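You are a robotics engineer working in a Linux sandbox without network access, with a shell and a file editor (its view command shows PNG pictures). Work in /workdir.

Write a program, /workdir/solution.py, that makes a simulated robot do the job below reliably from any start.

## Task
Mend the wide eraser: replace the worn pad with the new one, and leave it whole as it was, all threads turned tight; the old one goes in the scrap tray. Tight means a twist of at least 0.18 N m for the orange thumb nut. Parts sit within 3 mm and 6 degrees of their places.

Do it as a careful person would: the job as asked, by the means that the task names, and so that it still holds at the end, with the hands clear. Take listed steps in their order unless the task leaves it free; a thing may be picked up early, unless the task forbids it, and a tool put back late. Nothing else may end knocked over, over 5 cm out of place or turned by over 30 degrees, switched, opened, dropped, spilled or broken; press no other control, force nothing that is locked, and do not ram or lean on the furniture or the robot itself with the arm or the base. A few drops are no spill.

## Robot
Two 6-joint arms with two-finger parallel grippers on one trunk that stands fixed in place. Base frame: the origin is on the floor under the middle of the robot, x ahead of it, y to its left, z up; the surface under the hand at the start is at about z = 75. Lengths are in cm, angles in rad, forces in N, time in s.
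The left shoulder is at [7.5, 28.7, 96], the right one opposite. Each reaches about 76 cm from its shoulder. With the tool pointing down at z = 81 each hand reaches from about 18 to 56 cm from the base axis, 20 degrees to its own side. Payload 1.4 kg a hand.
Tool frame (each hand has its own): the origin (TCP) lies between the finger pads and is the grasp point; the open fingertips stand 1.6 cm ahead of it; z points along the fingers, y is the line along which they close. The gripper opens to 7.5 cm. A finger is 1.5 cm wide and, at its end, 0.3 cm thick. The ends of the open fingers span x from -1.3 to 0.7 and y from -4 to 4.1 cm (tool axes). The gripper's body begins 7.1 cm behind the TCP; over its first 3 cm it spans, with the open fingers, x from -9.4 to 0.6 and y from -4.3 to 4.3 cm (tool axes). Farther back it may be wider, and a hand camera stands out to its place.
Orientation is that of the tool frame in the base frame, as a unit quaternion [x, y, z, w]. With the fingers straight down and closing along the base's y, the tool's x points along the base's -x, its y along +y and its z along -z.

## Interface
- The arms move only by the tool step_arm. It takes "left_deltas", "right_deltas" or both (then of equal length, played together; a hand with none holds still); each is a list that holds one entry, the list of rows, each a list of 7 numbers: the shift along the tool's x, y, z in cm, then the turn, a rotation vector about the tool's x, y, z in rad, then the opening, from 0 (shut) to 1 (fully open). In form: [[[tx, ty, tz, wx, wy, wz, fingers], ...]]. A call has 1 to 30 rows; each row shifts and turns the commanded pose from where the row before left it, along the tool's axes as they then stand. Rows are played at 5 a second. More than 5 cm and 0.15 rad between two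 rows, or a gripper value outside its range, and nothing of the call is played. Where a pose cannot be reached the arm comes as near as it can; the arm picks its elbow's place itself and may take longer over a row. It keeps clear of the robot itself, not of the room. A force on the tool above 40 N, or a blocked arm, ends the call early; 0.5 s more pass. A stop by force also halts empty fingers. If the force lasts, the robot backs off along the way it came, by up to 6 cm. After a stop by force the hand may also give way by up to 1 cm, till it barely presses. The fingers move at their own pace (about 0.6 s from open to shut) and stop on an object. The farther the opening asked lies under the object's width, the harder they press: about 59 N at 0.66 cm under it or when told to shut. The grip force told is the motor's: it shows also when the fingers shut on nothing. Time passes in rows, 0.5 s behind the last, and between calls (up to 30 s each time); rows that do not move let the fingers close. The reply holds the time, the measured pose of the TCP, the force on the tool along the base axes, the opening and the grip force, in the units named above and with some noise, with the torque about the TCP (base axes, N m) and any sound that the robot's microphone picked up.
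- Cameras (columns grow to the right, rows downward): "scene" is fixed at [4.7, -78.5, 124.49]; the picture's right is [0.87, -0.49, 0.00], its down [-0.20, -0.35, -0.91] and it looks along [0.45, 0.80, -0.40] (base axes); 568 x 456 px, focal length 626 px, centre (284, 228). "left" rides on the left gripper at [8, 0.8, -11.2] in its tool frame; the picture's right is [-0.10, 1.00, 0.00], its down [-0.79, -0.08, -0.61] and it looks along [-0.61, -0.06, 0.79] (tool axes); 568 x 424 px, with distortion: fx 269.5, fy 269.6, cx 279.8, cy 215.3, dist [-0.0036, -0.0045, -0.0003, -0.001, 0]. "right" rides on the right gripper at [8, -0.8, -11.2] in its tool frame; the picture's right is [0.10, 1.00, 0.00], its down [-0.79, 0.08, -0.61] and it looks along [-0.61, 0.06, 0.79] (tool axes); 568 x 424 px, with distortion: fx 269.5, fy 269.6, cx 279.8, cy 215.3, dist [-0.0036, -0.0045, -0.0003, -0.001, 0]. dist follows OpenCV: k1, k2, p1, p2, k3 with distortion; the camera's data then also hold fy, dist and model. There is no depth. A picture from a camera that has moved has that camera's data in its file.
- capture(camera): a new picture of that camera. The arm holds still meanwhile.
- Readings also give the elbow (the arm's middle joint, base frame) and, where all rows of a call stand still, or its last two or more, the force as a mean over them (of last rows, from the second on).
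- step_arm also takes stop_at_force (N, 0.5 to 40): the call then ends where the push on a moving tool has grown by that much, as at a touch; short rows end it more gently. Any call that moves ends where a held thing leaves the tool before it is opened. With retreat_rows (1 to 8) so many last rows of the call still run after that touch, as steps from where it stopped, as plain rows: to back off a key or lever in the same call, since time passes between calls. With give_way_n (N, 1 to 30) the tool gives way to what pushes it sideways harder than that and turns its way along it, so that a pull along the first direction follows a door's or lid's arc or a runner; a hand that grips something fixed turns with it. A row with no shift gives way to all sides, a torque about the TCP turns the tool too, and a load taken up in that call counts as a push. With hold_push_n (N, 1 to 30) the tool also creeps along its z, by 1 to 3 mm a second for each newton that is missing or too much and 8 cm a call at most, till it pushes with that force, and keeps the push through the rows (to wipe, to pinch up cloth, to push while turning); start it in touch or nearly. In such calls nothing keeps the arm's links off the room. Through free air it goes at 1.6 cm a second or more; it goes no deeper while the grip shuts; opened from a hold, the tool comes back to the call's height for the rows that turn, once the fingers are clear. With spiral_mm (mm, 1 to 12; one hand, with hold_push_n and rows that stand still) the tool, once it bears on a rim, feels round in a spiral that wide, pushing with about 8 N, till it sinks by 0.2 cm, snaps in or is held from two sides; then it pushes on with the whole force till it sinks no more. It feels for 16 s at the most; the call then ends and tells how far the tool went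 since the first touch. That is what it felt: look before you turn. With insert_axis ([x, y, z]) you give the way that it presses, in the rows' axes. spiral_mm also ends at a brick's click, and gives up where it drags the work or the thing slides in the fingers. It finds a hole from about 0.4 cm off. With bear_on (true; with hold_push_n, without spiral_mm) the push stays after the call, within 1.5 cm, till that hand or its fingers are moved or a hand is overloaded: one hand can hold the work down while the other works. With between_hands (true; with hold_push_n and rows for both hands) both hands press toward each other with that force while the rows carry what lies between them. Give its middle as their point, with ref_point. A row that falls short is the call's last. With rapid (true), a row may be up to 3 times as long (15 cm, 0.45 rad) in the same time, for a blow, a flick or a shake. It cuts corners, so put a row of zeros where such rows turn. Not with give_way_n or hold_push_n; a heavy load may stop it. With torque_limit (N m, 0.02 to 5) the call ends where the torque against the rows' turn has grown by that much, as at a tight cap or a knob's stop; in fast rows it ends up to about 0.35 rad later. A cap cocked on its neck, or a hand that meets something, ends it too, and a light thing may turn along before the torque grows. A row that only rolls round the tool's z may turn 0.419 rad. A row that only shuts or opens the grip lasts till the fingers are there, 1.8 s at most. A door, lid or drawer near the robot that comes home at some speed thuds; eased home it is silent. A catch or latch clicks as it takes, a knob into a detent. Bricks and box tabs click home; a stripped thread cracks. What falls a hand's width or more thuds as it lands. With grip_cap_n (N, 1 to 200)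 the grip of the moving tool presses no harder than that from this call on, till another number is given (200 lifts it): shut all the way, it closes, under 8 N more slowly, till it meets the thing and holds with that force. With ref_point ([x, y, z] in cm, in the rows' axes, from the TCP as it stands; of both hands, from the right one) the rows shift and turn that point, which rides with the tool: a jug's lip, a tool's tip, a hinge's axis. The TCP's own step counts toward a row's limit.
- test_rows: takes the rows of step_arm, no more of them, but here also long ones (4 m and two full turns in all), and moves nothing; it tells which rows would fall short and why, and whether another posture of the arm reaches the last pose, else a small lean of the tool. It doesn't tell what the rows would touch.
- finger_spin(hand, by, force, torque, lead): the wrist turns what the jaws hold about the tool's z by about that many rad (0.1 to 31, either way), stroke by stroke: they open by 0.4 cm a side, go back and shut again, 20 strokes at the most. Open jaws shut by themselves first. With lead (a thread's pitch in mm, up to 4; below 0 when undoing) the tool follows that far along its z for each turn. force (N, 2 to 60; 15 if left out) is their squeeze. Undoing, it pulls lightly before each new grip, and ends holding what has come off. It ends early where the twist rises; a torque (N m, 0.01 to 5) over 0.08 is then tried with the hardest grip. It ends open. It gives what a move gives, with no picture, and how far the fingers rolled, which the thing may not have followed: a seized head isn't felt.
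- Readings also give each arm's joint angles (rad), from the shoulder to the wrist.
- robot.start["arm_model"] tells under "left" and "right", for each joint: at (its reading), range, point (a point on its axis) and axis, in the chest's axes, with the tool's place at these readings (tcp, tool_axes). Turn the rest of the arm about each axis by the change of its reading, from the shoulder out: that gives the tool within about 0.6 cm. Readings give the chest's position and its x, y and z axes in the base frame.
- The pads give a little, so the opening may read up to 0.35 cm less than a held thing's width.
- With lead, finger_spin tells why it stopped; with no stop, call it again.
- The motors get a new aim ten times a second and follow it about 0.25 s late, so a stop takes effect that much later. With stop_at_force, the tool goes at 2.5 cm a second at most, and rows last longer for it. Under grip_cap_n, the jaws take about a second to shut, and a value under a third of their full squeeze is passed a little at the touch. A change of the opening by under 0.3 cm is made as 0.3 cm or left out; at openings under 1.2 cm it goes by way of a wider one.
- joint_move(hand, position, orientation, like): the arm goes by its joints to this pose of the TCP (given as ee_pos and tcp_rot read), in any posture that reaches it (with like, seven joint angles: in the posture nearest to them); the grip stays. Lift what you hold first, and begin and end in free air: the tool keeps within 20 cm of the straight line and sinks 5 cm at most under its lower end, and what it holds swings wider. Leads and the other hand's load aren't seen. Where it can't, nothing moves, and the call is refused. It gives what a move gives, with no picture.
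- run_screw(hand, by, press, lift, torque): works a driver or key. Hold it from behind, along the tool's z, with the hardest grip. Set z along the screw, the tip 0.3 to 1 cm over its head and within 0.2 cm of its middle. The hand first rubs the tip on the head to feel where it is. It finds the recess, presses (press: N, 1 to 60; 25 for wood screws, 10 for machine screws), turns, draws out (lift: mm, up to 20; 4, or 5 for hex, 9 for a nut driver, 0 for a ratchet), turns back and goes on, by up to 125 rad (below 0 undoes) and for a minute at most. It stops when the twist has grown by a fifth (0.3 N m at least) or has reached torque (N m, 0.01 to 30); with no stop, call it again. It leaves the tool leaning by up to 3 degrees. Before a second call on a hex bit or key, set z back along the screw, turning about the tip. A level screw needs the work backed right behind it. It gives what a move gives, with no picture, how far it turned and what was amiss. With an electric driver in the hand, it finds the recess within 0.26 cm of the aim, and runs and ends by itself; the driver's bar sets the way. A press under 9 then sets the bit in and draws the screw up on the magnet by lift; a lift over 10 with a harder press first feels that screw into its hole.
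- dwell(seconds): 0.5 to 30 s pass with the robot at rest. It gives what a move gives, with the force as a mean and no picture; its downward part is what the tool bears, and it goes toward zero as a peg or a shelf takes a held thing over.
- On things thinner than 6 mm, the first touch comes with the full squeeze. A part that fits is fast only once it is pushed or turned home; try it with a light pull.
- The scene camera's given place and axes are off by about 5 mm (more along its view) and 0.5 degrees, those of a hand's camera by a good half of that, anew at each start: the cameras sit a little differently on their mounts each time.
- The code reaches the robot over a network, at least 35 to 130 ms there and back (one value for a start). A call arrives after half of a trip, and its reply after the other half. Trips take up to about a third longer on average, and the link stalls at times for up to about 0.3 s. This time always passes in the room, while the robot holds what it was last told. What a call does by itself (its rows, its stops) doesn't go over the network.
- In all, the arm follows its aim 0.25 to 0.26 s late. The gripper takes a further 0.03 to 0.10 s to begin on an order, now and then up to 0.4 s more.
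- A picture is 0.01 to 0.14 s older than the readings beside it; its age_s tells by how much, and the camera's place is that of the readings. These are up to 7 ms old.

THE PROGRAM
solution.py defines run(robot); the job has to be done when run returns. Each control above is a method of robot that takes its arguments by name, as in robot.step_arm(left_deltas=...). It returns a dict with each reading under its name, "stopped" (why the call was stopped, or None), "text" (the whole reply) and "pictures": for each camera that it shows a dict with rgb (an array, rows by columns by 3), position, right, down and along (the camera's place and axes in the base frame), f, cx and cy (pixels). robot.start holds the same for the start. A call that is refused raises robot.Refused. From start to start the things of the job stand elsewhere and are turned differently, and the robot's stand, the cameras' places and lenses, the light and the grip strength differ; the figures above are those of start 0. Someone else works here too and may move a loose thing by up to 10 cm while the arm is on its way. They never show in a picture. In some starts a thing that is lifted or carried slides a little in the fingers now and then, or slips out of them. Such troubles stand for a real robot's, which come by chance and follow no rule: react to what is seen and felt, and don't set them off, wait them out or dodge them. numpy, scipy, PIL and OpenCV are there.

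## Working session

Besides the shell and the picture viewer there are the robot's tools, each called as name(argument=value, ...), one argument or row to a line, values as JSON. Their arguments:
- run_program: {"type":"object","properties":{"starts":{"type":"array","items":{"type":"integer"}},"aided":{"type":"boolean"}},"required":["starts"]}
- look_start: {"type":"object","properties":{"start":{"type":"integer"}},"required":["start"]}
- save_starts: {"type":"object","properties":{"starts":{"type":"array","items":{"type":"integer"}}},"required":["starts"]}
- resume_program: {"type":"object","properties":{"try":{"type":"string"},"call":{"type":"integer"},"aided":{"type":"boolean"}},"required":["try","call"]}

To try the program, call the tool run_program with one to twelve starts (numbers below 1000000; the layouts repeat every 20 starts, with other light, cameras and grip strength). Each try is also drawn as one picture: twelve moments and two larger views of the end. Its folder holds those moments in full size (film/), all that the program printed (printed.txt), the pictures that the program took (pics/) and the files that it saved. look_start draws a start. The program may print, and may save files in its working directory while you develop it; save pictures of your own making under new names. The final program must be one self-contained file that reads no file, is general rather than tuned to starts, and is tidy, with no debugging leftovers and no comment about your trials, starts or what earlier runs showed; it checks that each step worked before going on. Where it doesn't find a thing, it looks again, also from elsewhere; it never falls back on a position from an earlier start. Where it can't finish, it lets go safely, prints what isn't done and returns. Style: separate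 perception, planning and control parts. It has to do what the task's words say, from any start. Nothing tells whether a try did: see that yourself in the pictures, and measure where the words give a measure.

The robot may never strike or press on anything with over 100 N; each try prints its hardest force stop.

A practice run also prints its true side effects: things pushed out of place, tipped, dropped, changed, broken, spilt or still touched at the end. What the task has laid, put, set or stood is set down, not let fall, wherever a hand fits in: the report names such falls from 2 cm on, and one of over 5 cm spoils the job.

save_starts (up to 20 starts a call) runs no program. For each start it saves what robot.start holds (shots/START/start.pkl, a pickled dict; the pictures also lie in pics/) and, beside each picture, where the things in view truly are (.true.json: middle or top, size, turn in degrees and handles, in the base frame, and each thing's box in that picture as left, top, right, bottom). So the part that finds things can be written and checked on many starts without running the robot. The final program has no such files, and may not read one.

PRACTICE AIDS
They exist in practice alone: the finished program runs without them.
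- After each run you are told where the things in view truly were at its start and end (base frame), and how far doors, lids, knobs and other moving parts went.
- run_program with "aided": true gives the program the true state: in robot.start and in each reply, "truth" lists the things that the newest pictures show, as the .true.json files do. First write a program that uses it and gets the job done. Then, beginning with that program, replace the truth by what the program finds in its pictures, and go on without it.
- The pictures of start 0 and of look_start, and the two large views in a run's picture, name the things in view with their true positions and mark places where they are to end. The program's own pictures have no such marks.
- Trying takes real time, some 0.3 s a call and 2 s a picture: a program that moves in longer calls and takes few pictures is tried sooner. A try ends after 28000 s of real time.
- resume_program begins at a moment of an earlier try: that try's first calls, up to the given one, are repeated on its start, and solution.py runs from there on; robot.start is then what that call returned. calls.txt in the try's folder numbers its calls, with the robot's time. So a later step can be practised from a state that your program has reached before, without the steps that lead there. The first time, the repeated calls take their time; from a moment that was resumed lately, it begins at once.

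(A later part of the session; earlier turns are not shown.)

View /workdir/runs/016_start3/film.png

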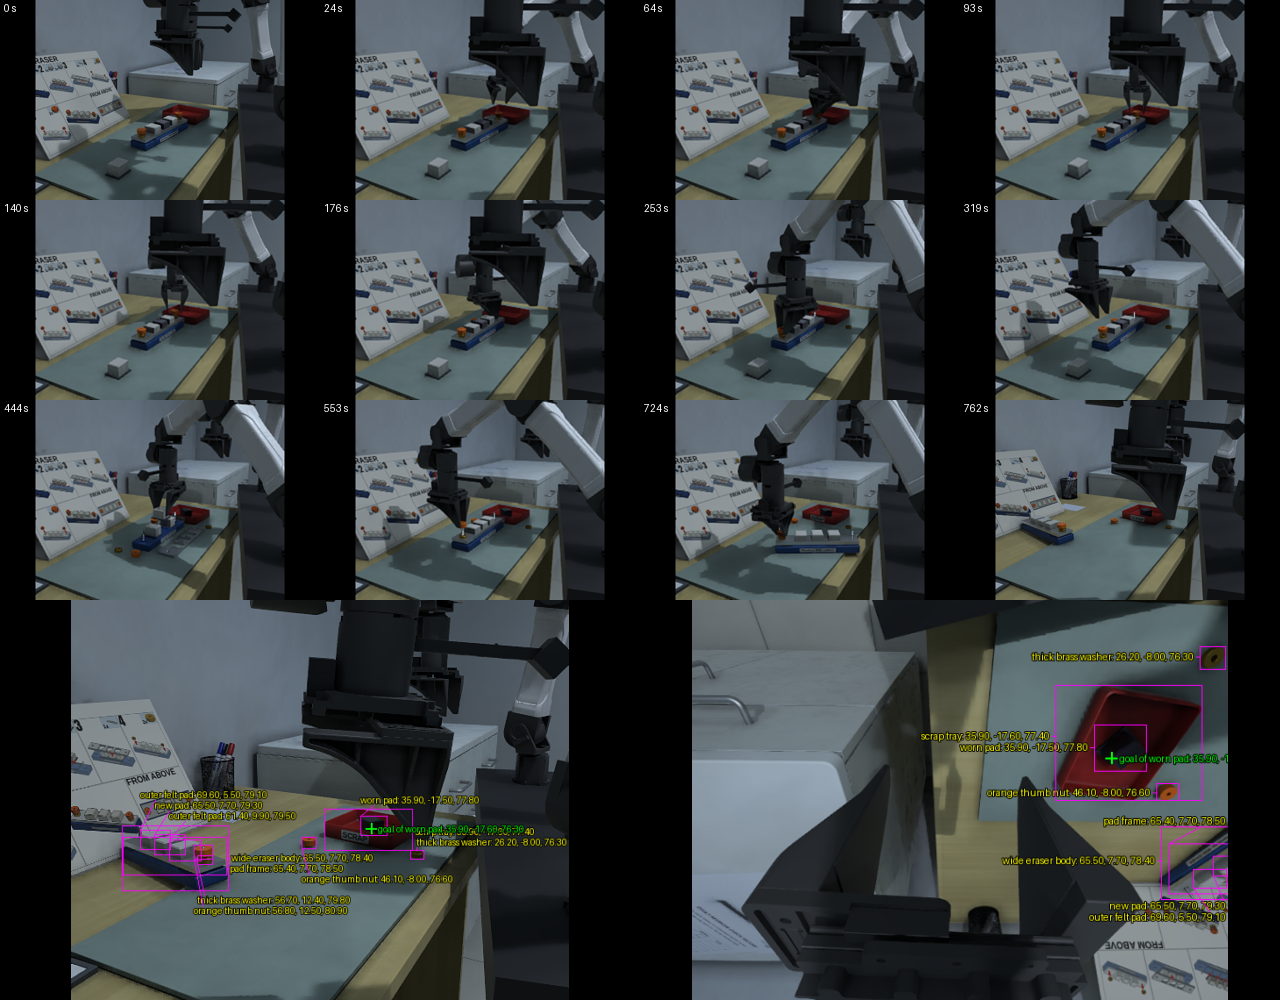

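```bash
cd /workdir/runs; sed -n '/#230 t385/,/tighten the second nut/p' 016_start3/log.txt | grep -v " look " | cut -c1-175 | head -120
```

```text
   follow frame True 0.53/321 0.50/328 0.82/344 | board est [32.58  5.76] rel [-0.23  8.01  0.  ] yaw -0.0 tilt 0.0 true [32.7, 5.9] yaw -104.0 tilt 0 z 0.0 rel [-0.18  8.03]
 put board est [32.58  5.76] rel [-0.23  8.01  0.  ] yaw -0.0 tilt 0.0 true [32.7, 5.9] yaw -104.0 tilt 0 z 0.0 rel [-0.18  8.03]
== #230 t385 put the worn pad in the scrap tray
 pick worn pad right tilt 0.17 hd 0.70 goal [ 35.96 -17.62  76.3 ]
     held right est [40.49  3.94] rel [-0.05 -0.07  2.22] yaw -0.1 tilt 0.4 true [40.5, 4.0] yaw -104.0 tilt 0 z 2.2 rel [0. 0.]
   #240 crept miss [-0.13 -0.06 -0.51] F [0.3, -1.0, -0.4]
     held right est [40.35  3.95] rel [-0.09  0.04  3.88] yaw -0.1 tilt 0.0 true [40.4, 3.9] yaw -104.0 tilt 1 z 3.9 rel [-0.12  0.07]
 picked o 3.76 right est [40.35  3.95] rel [-0.09  0.04  3.88] yaw -0.1 tilt 0.0 true [40.4, 3.9] yaw -104.0 tilt 1 z 3.9 rel [-0.12  0.07]
     held right est [ 35.92 -17.49] rel [-21.96  -1.01   4.76] yaw -35.0 tilt 0.5 true [35.9, -17.4] yaw -139.0 tilt 1 z 4.7 rel [-21.88  -0.71]
   follow scrap tray True 0.89/89 0.58/274 | board est [ 35.81 -17.61] rel [-22.11  -0.94   0.  ] yaw 84.6 tilt 0.0 true [35.9, -17.6] yaw 160.0 tilt 0 z 0.0 rel [-22.07  -0.7
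   #244 crept miss [0.06 0.06 0.71] F [-0.1, 1.5, 4.6]
   follow worn pad True 0.79/37 0.78/102 | board est [ 35.88 -17.51] rel [-22.02  -1.02   0.4 ] yaw -35.0 tilt 0.0 true [35.9, -17.5] yaw -140.0 tilt 0 z 0.4 rel [-21.97  -0.7
 put board est [ 35.88 -17.51] rel [-22.02  -1.02   0.4 ] yaw -35.0 tilt 0.0 true [35.9, -17.5] yaw -140.0 tilt 0 z 0.4 rel [-21.97  -0.74]
== #247 t416 seat the new pad
 pick new pad left tilt 0.00 hd -1.83 goal [40.43  4.06 78.1 ]
   follow new pad True 0.80/176 0.75/80 | board est [44.18 28.79] rel [24.89  2.61  0.  ] yaw 89.8 tilt 0.0 true [44.2, 28.7] yaw 165.0 tilt 0 z 0.0 rel [24.86  2.39]
   follow new pad True 0.79/81 0.67/87 | board est [44.19 28.79] rel [24.93  2.62  0.  ] yaw 89.9 tilt 0.0 true [44.2, 28.7] yaw 165.0 tilt 0 z 0.0 rel [24.86  2.39]
   follow new pad True 0.83/79 0.68/87 | board est [44.18 28.8 ] rel [24.96  2.67  0.  ] yaw 90.0 tilt 0.0 true [44.2, 28.7] yaw 165.0 tilt 0 z 0.0 rel [24.86  2.39]
     held left est [44.2  28.73] rel [24.92  2.64  0.01] yaw 90.0 tilt 0.7 true [44.2, 28.7] yaw 165.0 tilt 0 z 0.0 rel [24.86  2.39]
   #259 crept miss [-0.21  0.04 -0.4 ] F [0.4, -0.3, -0.3]
     held left est [43.97 28.77] rel [24.86  2.87  1.15] yaw 90.0 tilt 0.4 true [44.0, 28.7] yaw 165.0 tilt 0 z 1.1 rel [24.81  2.58]
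 picked o 3.76 left est [43.97 28.77] rel [24.86  2.87  1.15] yaw 90.0 tilt 0.4 true [44.0, 28.7] yaw 165.0 tilt 0 z 1.1 rel [24.81  2.58]
     held left est [40.2   4.11] rel [0.07 0.28 6.7 ] yaw -0.2 tilt 0.4 true [40.2, 4.2] yaw 75.0 tilt 1 z 6.7 rel [0.12 0.34]
     held left est [40.36  3.97] rel [-0.06  0.1   6.5 ] yaw -0.3 tilt 0.0 true [40.4, 4.0] yaw 75.0 tilt 1 z 6.5 rel [-0.02  0.1 ]
     held left est [40.39  3.95] rel [-0.08  0.07  6.24] yaw -0.1 tilt 0.3 true [40.4, 4.0] yaw 75.0 tilt 1 z 6.3 rel [-0.02  0.1 ]
     held left est [40.53  4.01] rel [-0.01 -0.06  3.28] yaw -0.1 tilt 0.4 true [40.5, 4.1] yaw 75.0 tilt 1 z 3.3 rel [0.1  0.02]
     held left est [40.52  4.02] rel [-0.01 -0.04  3.12] yaw 0.0 tilt 0.4 true [40.5, 4.1] yaw 76.0 tilt 1 z 3.2 rel [0.1  0.02]
     held left est [40.38  4.12] rel [0.04 0.13 3.06] yaw 0.1 tilt 0.2 true [40.4, 4.2] yaw 76.0 tilt 0 z 3.1 rel [0.17 0.15]
   #273 crept miss [ 0.03 -0.1   0.53] F [0.0, -0.1, 1.4]
     held left est [40.52  3.95] rel [-0.07 -0.07  2.33] yaw -0.0 tilt 0.5 true [40.5, 4.0] yaw 76.0 tilt 0 z 2.4 rel [0. 0.]
 inserted
   offset new pad 0.72/94 [ 0.05 -0.16  0.19 -0.06  0.02  0.02] true [40.5, 4.1] yaw 76.0 tilt 0 z 2.2 rel [0.1  0.02]
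== #277 t454 check the outer pads
   offset new pad 0.79/70 [ 0.12 -0.02  0.17 -0.01  0.01  0.01] true [39.3, -0.5] yaw -104.0 tilt 0 z 2.2 rel [-4.66  0.08]
   offset new pad 0.70/96 [ 0.08 -0.03  0.14 -0.01 -0.03  0.01] true [41.6, 8.6] yaw -104.0 tilt 0 z 2.2 rel [4.73 0.05]
== #277 t454 put on the frame
 pick frame left tilt 0.00 hd -1.82 goal [40.46  4.02 78.5 ]
   follow frame True 0.58/307 0.83/342 | board est [32.65  5.85] rel [-0.15  8.02  0.  ] yaw -0.1 tilt 0.0 true [32.7, 5.9] yaw -104.0 tilt 0 z 0.0 rel [-0.04  8.03]
   follow frame True 0.55/172 0.55/179 0.76/283 | board est [32.63  5.85] rel [-0.13  8.02  0.  ] yaw 0.1 tilt 0.0 true [32.7, 5.9] yaw -104.0 tilt 0 z 0.0 rel [-0.04  8.03]
     held left est [32.67  5.86] rel [-0.13  8.02  0.09] yaw 0.0 tilt 0.5 true [32.7, 5.9] yaw -104.0 tilt 0 z 0.0 rel [-0.04  8.03]
   #286 crept miss [-0.24  0.15 -0.56] F [0.0, 0.2, -1.6]
     held left est [32.41  6.01] rel [-0.2   8.26  0.99] yaw 0.1 tilt 1.2 true [32.4, 6.0] yaw -105.0 tilt 1 z 0.8 rel [-0.02  8.34]
 picked o 5.24 left est [32.41  6.01] rel [-0.2   8.26  0.99] yaw 0.1 tilt 1.2 true [32.4, 6.0] yaw -105.0 tilt 1 z 0.8 rel [-0.02  8.34]
     held left est [40.22  4.05] rel [-0.11  0.22  6.5 ] yaw -0.5 tilt 0.9 true [40.2, 4.0] yaw -105.0 tilt 1 z 6.4 rel [-0.07  0.29]
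     held left est [40.3   4.17] rel [0.03 0.18 6.11] yaw 0.0 tilt 0.4 true [40.3, 4.1] yaw -105.0 tilt 0 z 6.0 rel [0.05 0.22]
     held left est [40.51  4.19] rel [ 0.09 -0.03  6.33] yaw -0.0 tilt 0.2 true [40.5, 4.1] yaw -104.0 tilt 1 z 6.2 rel [0.1  0.02]
     held left est [40.47  4.15] rel [0.04 0.01 6.29] yaw -0.2 tilt 0.0 true [40.5, 4.1] yaw -105.0 tilt 0 z 6.2 rel [0.1  0.02]
     held left est [40.47  4.13] rel [ 0.03 -0.    6.29] yaw 0.1 tilt 0.1 true [40.5, 4.1] yaw -104.0 tilt 0 z 6.2 rel [0.1  0.02]
     held left est [40.39  4.09] rel [0.   0.05 6.25] yaw 0.2 tilt 0.2 true [40.4, 4.1] yaw -104.0 tilt 0 z 6.1 rel [0.07 0.12]
   #300 crept miss [ 0.05 -0.03  0.36] F [2.0, -1.3, -1.6]
   #301 crept miss [ 0.09 -0.03  0.46] F [-0.4, 1.0, -1.3]
     held left est [40.53  4.05] rel [ 0.01 -0.03  2.67] yaw 0.0 tilt 0.2 true [40.5, 4.0] yaw -104.0 tilt 0 z 2.6 rel [0. 0.]
 inserted
   offset frame 0.66/183 [-0.02 -0.01  0.04 -0.02  0.01  0.  ] true [40.5, 4.0] yaw -104.0 tilt 0 z 2.6 rel [0. 0.]
== #305 t488 put on the second washer
 pick washer left tilt 0.00 hd -0.25 goal [42.99 13.75 79.3 ]
   follow washer True 0.75/205 0.74/75 | board est [49.16 17.66] rel [15.35 -4.99  0.  ] yaw -0.2 tilt 0.0 true [49.2, 17.7] yaw -105.0 tilt 0 z 0.0 rel [15.4  -5.13]
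   follow washer True 0.75/223 0.72/74 | board est [49.12 17.65] rel [15.34 -4.96  0.  ] yaw -0.2 tilt 0.0 true [49.2, 17.7] yaw -105.0 tilt 0 z 0.0 rel [15.4  -5.13]
   follow washer True 0.61/153 0.83/70 | board est [49.16 17.66] rel [15.38 -5.    0.  ] yaw -0.2 tilt 0.0 true [49.2, 17.7] yaw -105.0 tilt 0 z 0.0 rel [15.4  -5.13]
     held left est [49.21 17.63] rel [15.37 -5.06 -0.07] yaw -0.2 tilt 0.1 true [49.2, 17.6] yaw -105.0 tilt 0 z 0.0 rel [15.3  -5.15]
   #316 crept miss [-0.19  0.03 -0.35] F [0.5, -0.1, -0.4]
     held left est [48.95 17.68] rel [15.35 -4.8   1.11] yaw -0.3 tilt 0.7 true [49.0, 17.7] yaw -105.0 tilt 0 z 1.1 rel [15.35 -4.93]
 picked o 2.11 left est [48.95 17.68] rel [15.35 -4.8   1.11] yaw -0.3 tilt 0.7 true [49.0, 17.7] yaw -105.0 tilt 0 z 1.1 rel [15.35 -4.93]
     held left est [42.88 13.69] rel [10.    0.08  6.78] yaw 0.2 tilt 0.4 true [42.9, 13.7] yaw -104.0 tilt 0 z 6.8 rel [9.99 0.02]
     held left est [42.95 13.7 ] rel [9.98 0.03 6.59] yaw -0.1 tilt 0.1 true [42.9, 13.7] yaw -105.0 tilt 0 z 6.6 rel [9.99 0.02]
     held left est [42.89 13.68] rel [9.93 0.08 6.34] yaw -0.2 tilt 0.2 true [42.9, 13.6] yaw -105.0 tilt 0 z 6.4 rel [ 9.9  -0.01]
     held left est [43.03 13.69] rel [ 9.96 -0.05  6.54] yaw -0.3 tilt 0.1 true [43.0, 13.6] yaw -105.0 tilt 0 z 6.5 rel [ 9.92 -0.1 ]
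     held left est [43.08 13.67] rel [ 9.97 -0.11  6.36] yaw -0.2 tilt 0.2 true [43.1, 13.7] yaw -105.0 tilt 0 z 6.4 rel [10.04 -0.18]
     held left est [42.87 13.81] rel [10.04  0.13  6.22] yaw 0.0 tilt 0.3 true [42.9, 13.7] yaw -104.0 tilt 0 z 6.2 rel [9.99 0.02]
   #330 crept miss [ 0.03 -0.    0.26] F [-0.9, -0.3, -0.9]
   #331 crept miss [ 0.07 -0.01  0.43] F [-0.3, 1.4, 2.3]
     held left est [43.07 13.71] rel [10.01 -0.06  3.39] yaw -0.0 tilt 0.1 true [43.1, 13.7] yaw -104.0 tilt 0 z 3.4 rel [10.04 -0.18]
 inserted
   offset washer 0.87/64 [ 0.06 -0.06  0.02 -0.02  0.   -0.  ] true [43.1, 14.0] yaw -104.0 tilt 0 z 3.4 rel [10.02  0.1 ]
== #335 t522 put on the second nut
 pick nut left tilt 0.00 hd -0.25 goal [43.03 13.8  80.1 ]
   follow nut True 0.75/324 0.89/82 | board est [43.17 19.41] rel [15.44  1.27  0.  ] yaw 0.1 tilt 0.0 true [43.2, 19.5] yaw 157.0 tilt 0 z 0.0 rel [15.36  1.42]
   follow nut True 0.73/180 0.91/80 | board est [43.16 19.39] rel [15.4   1.27  0.  ] yaw 0.1 tilt 0.0 true [43.2, 19.5] yaw 157.0 tilt 0 z 0.0 rel [15.36  1.42]
   follow nut True 0.73/180 0.96/80 | board est [43.15 19.38] rel [15.38  1.25  0.  ] yaw 0.1 tilt 0.0 true [43.2, 19.5] yaw 157.0 tilt 0 z 0.0 rel [15.36  1.42]
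     held left est [43.18 19.39] rel [15.4   1.23 -0.01] yaw 0.2 tilt 0.4 true [43.2, 19.5] yaw 157.0 tilt 0 z 0.0 rel [15.36  1.42]
   #346 crept miss [-0.17 -0.   -0.26] F [-0.1, 1.0, -0.5]
     held left est [42.98 19.41] rel [15.45  1.45  1.23] yaw 0.4 tilt 0.3 true [43.1, 19.6] yaw 157.0 tilt 1 z 1.2 rel [15.43  1.55]
 picked o 2.47 left est [42.98 19.41] rel [15.45  1.45  1.23] yaw 0.4 tilt 0.3 true [43.1, 19.6] yaw 157.0 tilt 1 z 1.2 rel [15.43  1.55]
     held left est [42.93 13.77] rel [9.96 0.09 6.81] yaw 0.3 tilt 0.3 true [43.0, 14.0] yaw 157.0 tilt 1 z 6.8 rel [9.99 0.19]
     held left est [43.04 13.74] rel [ 9.94 -0.01  6.41] yaw 0.2 tilt 0.1 true [43.1, 13.9] yaw 157.0 tilt 0 z 6.4 rel [9.92 0.07]
     held left est [43.08 13.75] rel [ 9.94 -0.05  6.34] yaw 0.0 tilt 0.1 true [43.1, 13.9] yaw 157.0 tilt 0 z 6.3 rel [9.92 0.07]
     held left est [43.  13.8] rel [9.94 0.04 6.22] yaw -0.0 tilt 0.1 true [43.1, 13.9] yaw 157.0 tilt 0 z 6.2 rel [9.92 0.07]
     held left est [43.03 13.91] rel [10.05  0.03  6.4 ] yaw 0.1 tilt 0.3 true [43.1, 14.0] yaw 157.0 tilt 1 z 6.4 rel [10.02  0.1 ]
   #358 crept miss [ 0.27 -0.1   1.06] F [1.4, 0.4, 4.1]
     held left est [43.34 13.75] rel [ 9.98 -0.31  5.77] yaw -0.1 tilt 0.7 true [43.4, 13.9] yaw 157.0 tilt 0 z 5.8 rel [10.   -0.22]
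   #360 crept miss [ 0.02  0.02 -0.15] F [0.1, -0.6, 0.5]
     held left est [43.38 13.77] rel [10.01 -0.34  6.43] yaw -0.1 tilt 0.7 true [43.4, 13.9] yaw 157.0 tilt 0 z 6.4 rel [10.   -0.22]
     held left est [43.28 13.84] rel [10.02 -0.22  6.35] yaw 0.1 tilt 0.2 true [43.3, 13.9] yaw 157.0 tilt 0 z 6.3 rel [ 9.97 -0.12]
     held left est [43.27 13.85] rel [10.04 -0.21  6.35] yaw 0.0 tilt 0.1 true [43.3, 14.0] yaw 157.0 tilt 0 z 6.3 rel [10.07 -0.1 ]
     held left est [43.17 13.8 ] rel [ 9.98 -0.13  6.31] yaw 0.0 tilt 0.2 true [43.2, 13.9] yaw 157.0 tilt 1 z 6.3 rel [ 9.95 -0.03]
   #368 crept miss [ 0.16 -0.11  1.02] F [0.2, -0.1, 3.3]
     held left est [43.38 13.71] rel [ 9.94 -0.35  5.73] yaw -0.1 tilt 0.4 true [43.4, 13.9] yaw 157.0 tilt 0 z 5.8 rel [10.   -0.22]
   #370 crept miss [-0.06 -0.01 -0.3 ] F [0.3, -0.5, 0.5]
     held left est [43.33 13.7 ] rel [ 9.96 -0.31  6.28] yaw -0.1 tilt 0.3 true [43.4, 13.9] yaw 157.0 tilt 1 z 6.3 rel [10.   -0.22]
     held left est [42.8 13.8] rel [9.92 0.2  6.35] yaw -0.1 tilt 0.3 true [42.9, 14.0] yaw 157.0 tilt 1 z 6.3 rel [9.96 0.29]
     held left est [42.8  13.78] rel [9.92 0.19 6.34] yaw 0.0 tilt 0.1 true [42.9, 14.0] yaw 157.0 tilt 1 z 6.4 rel [9.96 0.29]
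     held left est [42.8  14.04] rel [10.09  0.27  6.31] yaw 0.1 tilt 0.2 true [42.9, 14.1] yaw 157.0 tilt 1 z 6.3 rel [10.06  0.31]
   #378 crept miss [ 0.14 -0.07  0.33] F [-0.4, -0.9, 0.0]
   #379 crept miss [ 0.07 -0.17  0.42] F [-3.3, 1.6, 2.2]
     held left est [42.93 13.77] rel [9.98 0.07 4.79] yaw 0.1 tilt 0.5 true [43.1, 14.0] yaw 156.0 tilt 0 z 4.8 rel [10.02  0.1 ]
 inserted
   offset nut 0.91/83 [ 0.01  0.06  0.08 -0.01  0.    0.  ] true [43.1, 14.0] yaw 156.0 tilt 0 z 4.8 rel [10.02  0.1 ]
== #383 t571 tighten the second nut
```

```bash
cd /workdir/runs; grep -E "offset|==" 016_start14/log.txt | cut -c1-170; echo; for s in 1 9 0; do grep -E "follow scrap" 016_start$s/log.txt | cut -c1-150 | head -7; done; head -30 016_start16/log.txt | cut -c1-260
```

```text
== #0 t0 find the eraser, the new pad and the tray
== #11 t18 undo the first nut
   offset nut 0.79/83 [ 0.01  0.01  0.03 -0.    0.01 -0.  ] true [30.0, -4.5] yaw 149.0 tilt 0 z 4.8 rel [-9.93 -0.07]
== #98 t162 take off the first nut
== #116 t185 take off the first washer
== #134 t207 undo the second nut
   offset nut 0.78/83 [-0.05  0.08 -0.26 -0.   -0.02 -0.  ] true [30.0, 16.9] yaw 164.0 tilt 0 z 4.8 rel [10.    0.05]
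   offset nut 0.78/83 [-0.03  0.07 -0.34 -0.02 -0.02  0.  ] true [29.9, 17.0] yaw -129.0 tilt 0 z 4.8 rel [10.   -0.03]
   offset nut 0.75/84 [-0.02  0.01 -0.26  0.    0.    0.  ] true [29.8, 17.0] yaw -143.0 tilt 0 z 4.8 rel [ 9.9  -0.03]
   offset nut 0.77/83 [-0.05  0.08 -0.35 -0.03 -0.02  0.  ] true [29.8, 17.0] yaw -77.0 tilt 0 z 4.8 rel [9.9  0.07]
   offset nut 0.77/83 [-0.04  0.09 -0.34 -0.02 -0.02  0.  ] true [29.7, 17.2] yaw -45.0 tilt 0 z 4.8 rel [9.9  0.07]
   offset nut 0.78/83 [-0.02  0.11 -0.36 -0.03 -0.03 -0.  ] true [29.7, 17.2] yaw -31.0 tilt 0 z 4.8 rel [9.9  0.07]
   offset nut 0.76/84 [-0.01  0.05 -0.28  0.01 -0.01 -0.  ] true [29.7, 17.2] yaw 62.0 tilt 0 z 4.8 rel [9.9  0.07]
== #415 t783 take the left hand away
== #416 t790 take the right hand away

   follow scrap tray False 0.31/624 0.22/151 0.20/151 | nowhere
   follow scrap tray True 0.81/738 0.61/330 0.38/364 | board est [ 26.09 -36.59] rel [-26.75  -3.62   0.  ] yaw -30.2 tilt 0.0 true [26.5, -37.0] yaw 
   follow scrap tray True 0.67/236 0.58/372 | board est [ 26.18 -36.8 ] rel [-26.84  -3.5    0.  ] yaw -29.9 tilt 0.0 true [26.5, -37.0] yaw -132.0 ti
   follow scrap tray False 0.52/282 0.52/282 0.23/301 | board est [ 26.18 -36.8 ] rel [-26.56  -3.97   0.  ] yaw -26.6 tilt 0.0 true [26.5, -37.0] yaw
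   follow scrap tray True 0.54/162 0.62/298 0.37/315 | board est [ 26.06 -36.76] rel [-26.55  -3.81   0.  ] yaw -26.8 tilt 0.0 true [26.5, -37.0] yaw 
   follow scrap tray False 0.52/287 0.52/287 0.22/304 | board est [ 26.06 -36.76] rel [-26.56  -3.85   0.  ] yaw -26.8 tilt 0.0 true [26.5, -37.0] yaw
   follow scrap tray False 0.55/167 0.60/297 0.36/314 | None est [ 26.06 -36.76] rel [-26.57  -3.84   0.  ] yaw -26.8 tilt 0.0 true [26.5, -37.0] yaw 
   follow scrap tray False 0.57/381 0.34/320 0.35/345 | nowhere
   follow scrap tray True 0.17/337 0.17/438 0.22/439 | board est [ 47.73 -33.69] rel [-24.11 -16.56   0.  ] yaw 29.3 tilt 0.0 true [45.7, -34.3] yaw -
   follow scrap tray True 0.61/110 0.61/376 | board est [ 46.45 -34.75] rel [-23.87 -16.6    0.  ] yaw 29.8 tilt 0.0 true [45.7, -34.3] yaw -98.0 tilt
   follow scrap tray False 0.29/314 0.10/282 0.13/270 | board est [ 46.45 -34.75] rel [-26.16 -12.01   0.  ] yaw 20.7 tilt 0.0 true [45.8, -34.3] yaw 
   follow scrap tray False 0.41/282 0.22/315 0.17/310 | None est [ 46.45 -34.75] rel [-26.17 -12.01   0.  ] yaw 20.7 tilt 0.0 true [45.8, -34.3] yaw -
   follow scrap tray True 0.40/281 0.29/224 0.15/221 | board est [ 46.26 -34.71] rel [-26.23 -11.83   0.  ] yaw 20.7 tilt 0.0 true [45.8, -34.3] yaw -
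   follow scrap tray False 0.30/306 0.10/283 0.13/275 | board est [ 46.26 -34.71] rel [-26.23 -11.83   0.  ] yaw 20.7 tilt 0.0 true [45.8, -34.3] yaw 
   follow scrap tray False 0.58/414 0.27/385 0.42/383 | nowhere
   follow scrap tray True 0.19/337 0.27/339 0.31/314 | board est [ 45.01 -30.08] rel [27.65 -3.27  0.  ] yaw -174.2 tilt 0.0 true [44.2, -29.8] yaw -8
   follow scrap tray False 0.34/351 0.18/375 0.19/359 | board est [ 45.01 -30.08] rel [27.47 -3.22  0.  ] yaw -173.7 tilt 0.0 true [44.2, -29.8] yaw -
   follow scrap tray True 0.60/105 0.63/347 | board est [ 44.18 -30.  ] rel [27.4  -4.04  0.  ] yaw -174.9 tilt 0.0 true [44.2, -29.8] yaw -85.0 tilt 
   follow scrap tray False 0.25/287 0.15/314 0.11/276 | board est [ 44.18 -30.  ] rel [25.45 -7.09  0.  ] yaw 176.4 tilt 0.0 true [44.2, -29.8] yaw -8
   follow scrap tray False 0.79/270 0.56/305 0.20/284 | None est [ 44.18 -30.  ] rel [25.41 -7.09  0.  ] yaw 176.4 tilt 0.0 true [44.2, -29.8] yaw -85
   follow scrap tray True 0.79/83 0.61/273 0.42/270 | board est [ 44.06 -29.86] rel [25.23 -7.19  0.  ] yaw 176.3 tilt 0.0 true [44.2, -29.8] yaw -85.
== #0 t0 find the eraser, the new pad and the tray
  #1 t0 look left True E 26.84 20.08 -42.9 true ([27.9, 20.2], -39.0) 0.74/631 0.74/631 0.51/600 0.35/594 0.35/594 cpu 1.8
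   follow scrap tray True 0.35/378 0.16/258 0.26/360 | board est [36.62 -0.3 ] rel [21.03 -8.28  0.  ] yaw -127.7 tilt 0.0 true [38.8, 1.0] yaw 13.0 tilt 0 z 0.0 rel [20.55 -8.06]
   follow new pad True 0.26/360 0.84/115 0.52/115 | board est [32.8  40.67] rel [-9.59 19.21  0.  ] yaw 107.5 tilt 0.0 true [32.5, 41.1] yaw 69.0 tilt 0 z 0.0 rel [-9.58 19.14]
  #2 t0 look right True E 27.78 19.94 -39.8 true ([27.9, 20.2], -39.0) 0.77/597 cpu 0.1
  #3 t0 look scene True E 27.87 19.87 -39.1 true ([27.9, 20.2], -39.0) 0.73/776 cpu 0.1
 find new pad
  #7 t11 look left False E 27.87 19.87 -39.1 true ([27.9, 20.2], -39.0) 0.00/0 cpu 0.0
   follow new pad True 0.00/0 0.83/111 | board est [32.83 40.87] rel [-9.43 19.41  0.  ] yaw 107.6 tilt 0.0 true [32.5, 41.1] yaw 69.0 tilt 0 z 0.0 rel [-9.58 19.14]
 find scrap tray
  #11 t18 look right True E 27.87 19.91 -38.9 true ([27.9, 20.2], -39.0) 0.77/290 cpu 0.1
   follow scrap tray True 0.77/290 0.62/364 | board est [38.72  0.82] rel [20.43 -8.05  0.  ] yaw -127.9 tilt 0.0 true [38.8, 1.0] yaw 13.0 tilt 0 z 0.0 rel [20.55 -8.06]
== #11 t18 undo the first nut
  #13 test_rows: left hand would fall short: row 4, 5, 6, 7, 8, 9, 10, 11, 12, 13, 14, 15, 16, 17, 18, 19, 20, 21, 22, 23, 24, 25, 26, 27 (row 4: the arm would meet the robot's body; short by 3.9 cm and 0.576 rad; no clear posture reaches the last pose from he
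  #14 test_rows: left hand would fall short: row 3, 4, 5, 6, 7, 8, 9, 10, 11, 23, 24, 25, 26, 27 (row 3: the arm would meet the robot's body; short by 2.8 cm and 0.314 rad; no clear posture reaches the last pose from here)
  #15 test_rows: left hand would fall short: row 4, 5, 6, 7, 8, 9, 10, 11, 12, 13, 14, 15, 16, 17, 18, 19, 20, 21, 22, 23, 24, 25, 26, 27 (row 4: the arm would meet the robot's body; short by 3.7 cm and 0.489 rad; no clear posture reaches the last pose from he
  #16 test_rows: left hand would fall short: row 3, 4, 5, 6, 7, 8, 9, 10, 11, 12, 22, 23, 24, 25, 26, 27 (row 3: the arm would meet the robot's body; short by 3.2 cm and 0.367 rad; no clear posture reaches the last pose from here)
  #17 test_rows: left hand would fall short: row 4, 5, 6, 7, 8, 9, 10, 11, 12, 13, 14, 15, 16, 17, 18, 19, 20, 21, 22, 23, 24, 25, 26, 27 (row 4: the arm would meet the robot's body; short by 3.4 cm and 0.401 rad; no clear posture reaches the last pose from he
  #18 test_rows: left hand would fall short: row 3, 4, 5, 6, 7, 8, 9, 10, 11, 12, 13, 14, 15, 16, 17, 18, 19, 20, 21, 22, 23, 24, 25, 26, 27 (row 3: the arm would meet the robot's body; short by 2.1 cm and 0.227 rad; no clear posture reaches the last pose from
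  #19 test_rows: left hand would fall short: row 4, 5, 6, 7, 8, 9, 10, 11, 12, 13, 14, 15, 16, 17, 18, 19, 20, 21, 22, 23, 24, 25, 26, 27 (row 4: the arm would meet the robot's body; short by 3.1 cm and 0.332 rad; no clear posture reaches the last pose from he
  #20 test_rows: left hand would fall short: row 4, 5, 6, 7, 8, 9, 10, 11, 12, 13, 14, 15, 16, 17, 18, 19, 20, 21, 22, 23, 24, 25, 26, 27 (row 4: the arm would meet the robot's body; short by 6.4 cm and 0.681 rad; no clear posture reaches the last pose from he
  #21 test_rows: right hand would fall short: row 4, 5, 6, 7, 8, 9, 10, 11, 12, 13, 14, 15, 16, 17, 18, 19, 20, 21, 22, 23, 24, 25, 26, 27 (row 4: the arm would meet the robot's body; short by 2.4 cm and 0.017 rad; no clear posture reaches the last pose from h
  #22 test_rows: right hand would fall short: row 4, 5, 6, 7, 8, 9, 10, 11, 12, 13, 14, 15, 16, 17, 18, 19, 20, 21, 22, 23, 24, 25, 26, 27 (row 4: the arm would meet the robot's body; short by 14.1 cm and 0.157 rad; no clear posture reaches the last pose from 
  #23 test_rows: left hand would fall short: row 4, 5, 6, 7, 8, 9, 10, 11, 12, 13, 14, 15, 16, 17, 18, 19, 20, 21, 22, 23, 24, 25, 26, 27 (row 4: the arm would meet the robot's body; short by 3.0 cm and 0.314 rad; no clear posture reaches the last pose from he
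  #24 test_rows: left hand would fall short: row 4, 5, 6, 7, 8, 9, 10, 11, 12, 13, 14, 15, 16, 17, 18, 19, 20, 21, 22, 23, 24, 25, 26, 27 (row 4: the arm would meet the robot's body; short by 4.9 cm and 0.471 rad; no clear posture reaches the last pose from he
  #25 test_rows: right hand would fall short: row 4, 5, 6, 7, 8, 9, 10, 11, 12, 13, 14, 15, 16, 17, 18, 19, 20, 21, 22, 23, 24, 25, 26, 27 (row 4: the arm would meet the robot's body; short by 2.0 cm and 0.017 rad; no clear posture reaches the last pose from h
  #26 test_rows: right hand would fall short: row 4, 5, 6, 7, 8, 9, 10, 11, 12, 13, 14, 15, 16, 17, 18, 19, 20, 21, 22, 23, 24, 25, 26, 27 (row 4: the arm would meet the robot's body; short by 10.5 cm and 0.122 rad; no clear posture reaches the last pose from 
  #27 test_rows: left hand would fall short: row 2, 3, 4, 5, 6, 7, 8, 9, 10, 11, 12, 13, 14, 15, 16, 17, 18, 19, 20, 21, 22, 23, 24, 25, 26, 27 (row 2: the arm would meet the robot's body; short by 0.8 cm and 0.017 rad; no clear posture reaches the last pose f
  #28 test_rows: left hand would fall short: row 2, 3, 4, 5, 6, 7, 8, 9, 10, 11, 12, 13, 14, 15, 16, 17, 18, 19, 20, 21, 22, 23, 24, 25, 26, 27 (row 2: the arm would meet the robot's body; short by 2.4 cm and 0.035 rad; no clear posture reaches the last pose f
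  #29 test_rows: left hand would fall short: row 3, 4, 5, 6, 7, 8, 9, 10, 11, 12, 13, 14, 15, 16, 17, 18, 19, 20, 21, 22, 23, 24, 25, 26, 27 (row 3: the arm would meet the robot's body; short by 4.7 cm and 0.192 rad; no clear posture reaches the last pose from
```

```bash
cd /workdir; ls; ls src dev runs; wc -l src/*.py
```

```text
dev
old
pics
runs
shots
solution.py
src
start0
v
dev:
__pycache__
ba.py
build.py
calib.py
core.py
dry.py
exp13.py
exp15.py
full.py
geo.py
lg.py
lg2.py
mkdata.py
mont.py
plan.py
py
rig.py
short.sh
show.py
sub.py
tail.py
xlib.py

runs:
002_start0
003_start13
004_start13
005_start13
006_start13
007_start13
008_start13
009_start0
009_start1
009_start2
009_start3
010_start0
010_start1
010_start2
011_start13
011_start5
011_start6
011_start7
012_start13
013_start1
013_start13
013_start14
013_start3
014_start1
014_start13
014_start14
014_start3
015_start1
015_start13
015_start14
015_start3
016_start0
016_start1
016_start14
016_start16
016_start3
016_start9

src:
a_geometry.py
b_solids.py
b_tparts.py
c_fit.py
d_search.py
e_kinematics.py
f_world.py
g_plan.py
h_control.py
i_skills.py
j_nuts.py
k_job.py
  106 src/a_geometry.py
  140 src/b_solids.py
  105 src/b_tparts.py
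  242 src/c_fit.py
   92 src/d_search.py
  133 src/e_kinematics.py
  268 src/f_world.py
  302 src/g_plan.py
  126 src/h_control.py
  187 src/i_skills.py
  143 src/j_nuts.py
  152 src/k_job.py
 1996 total
```

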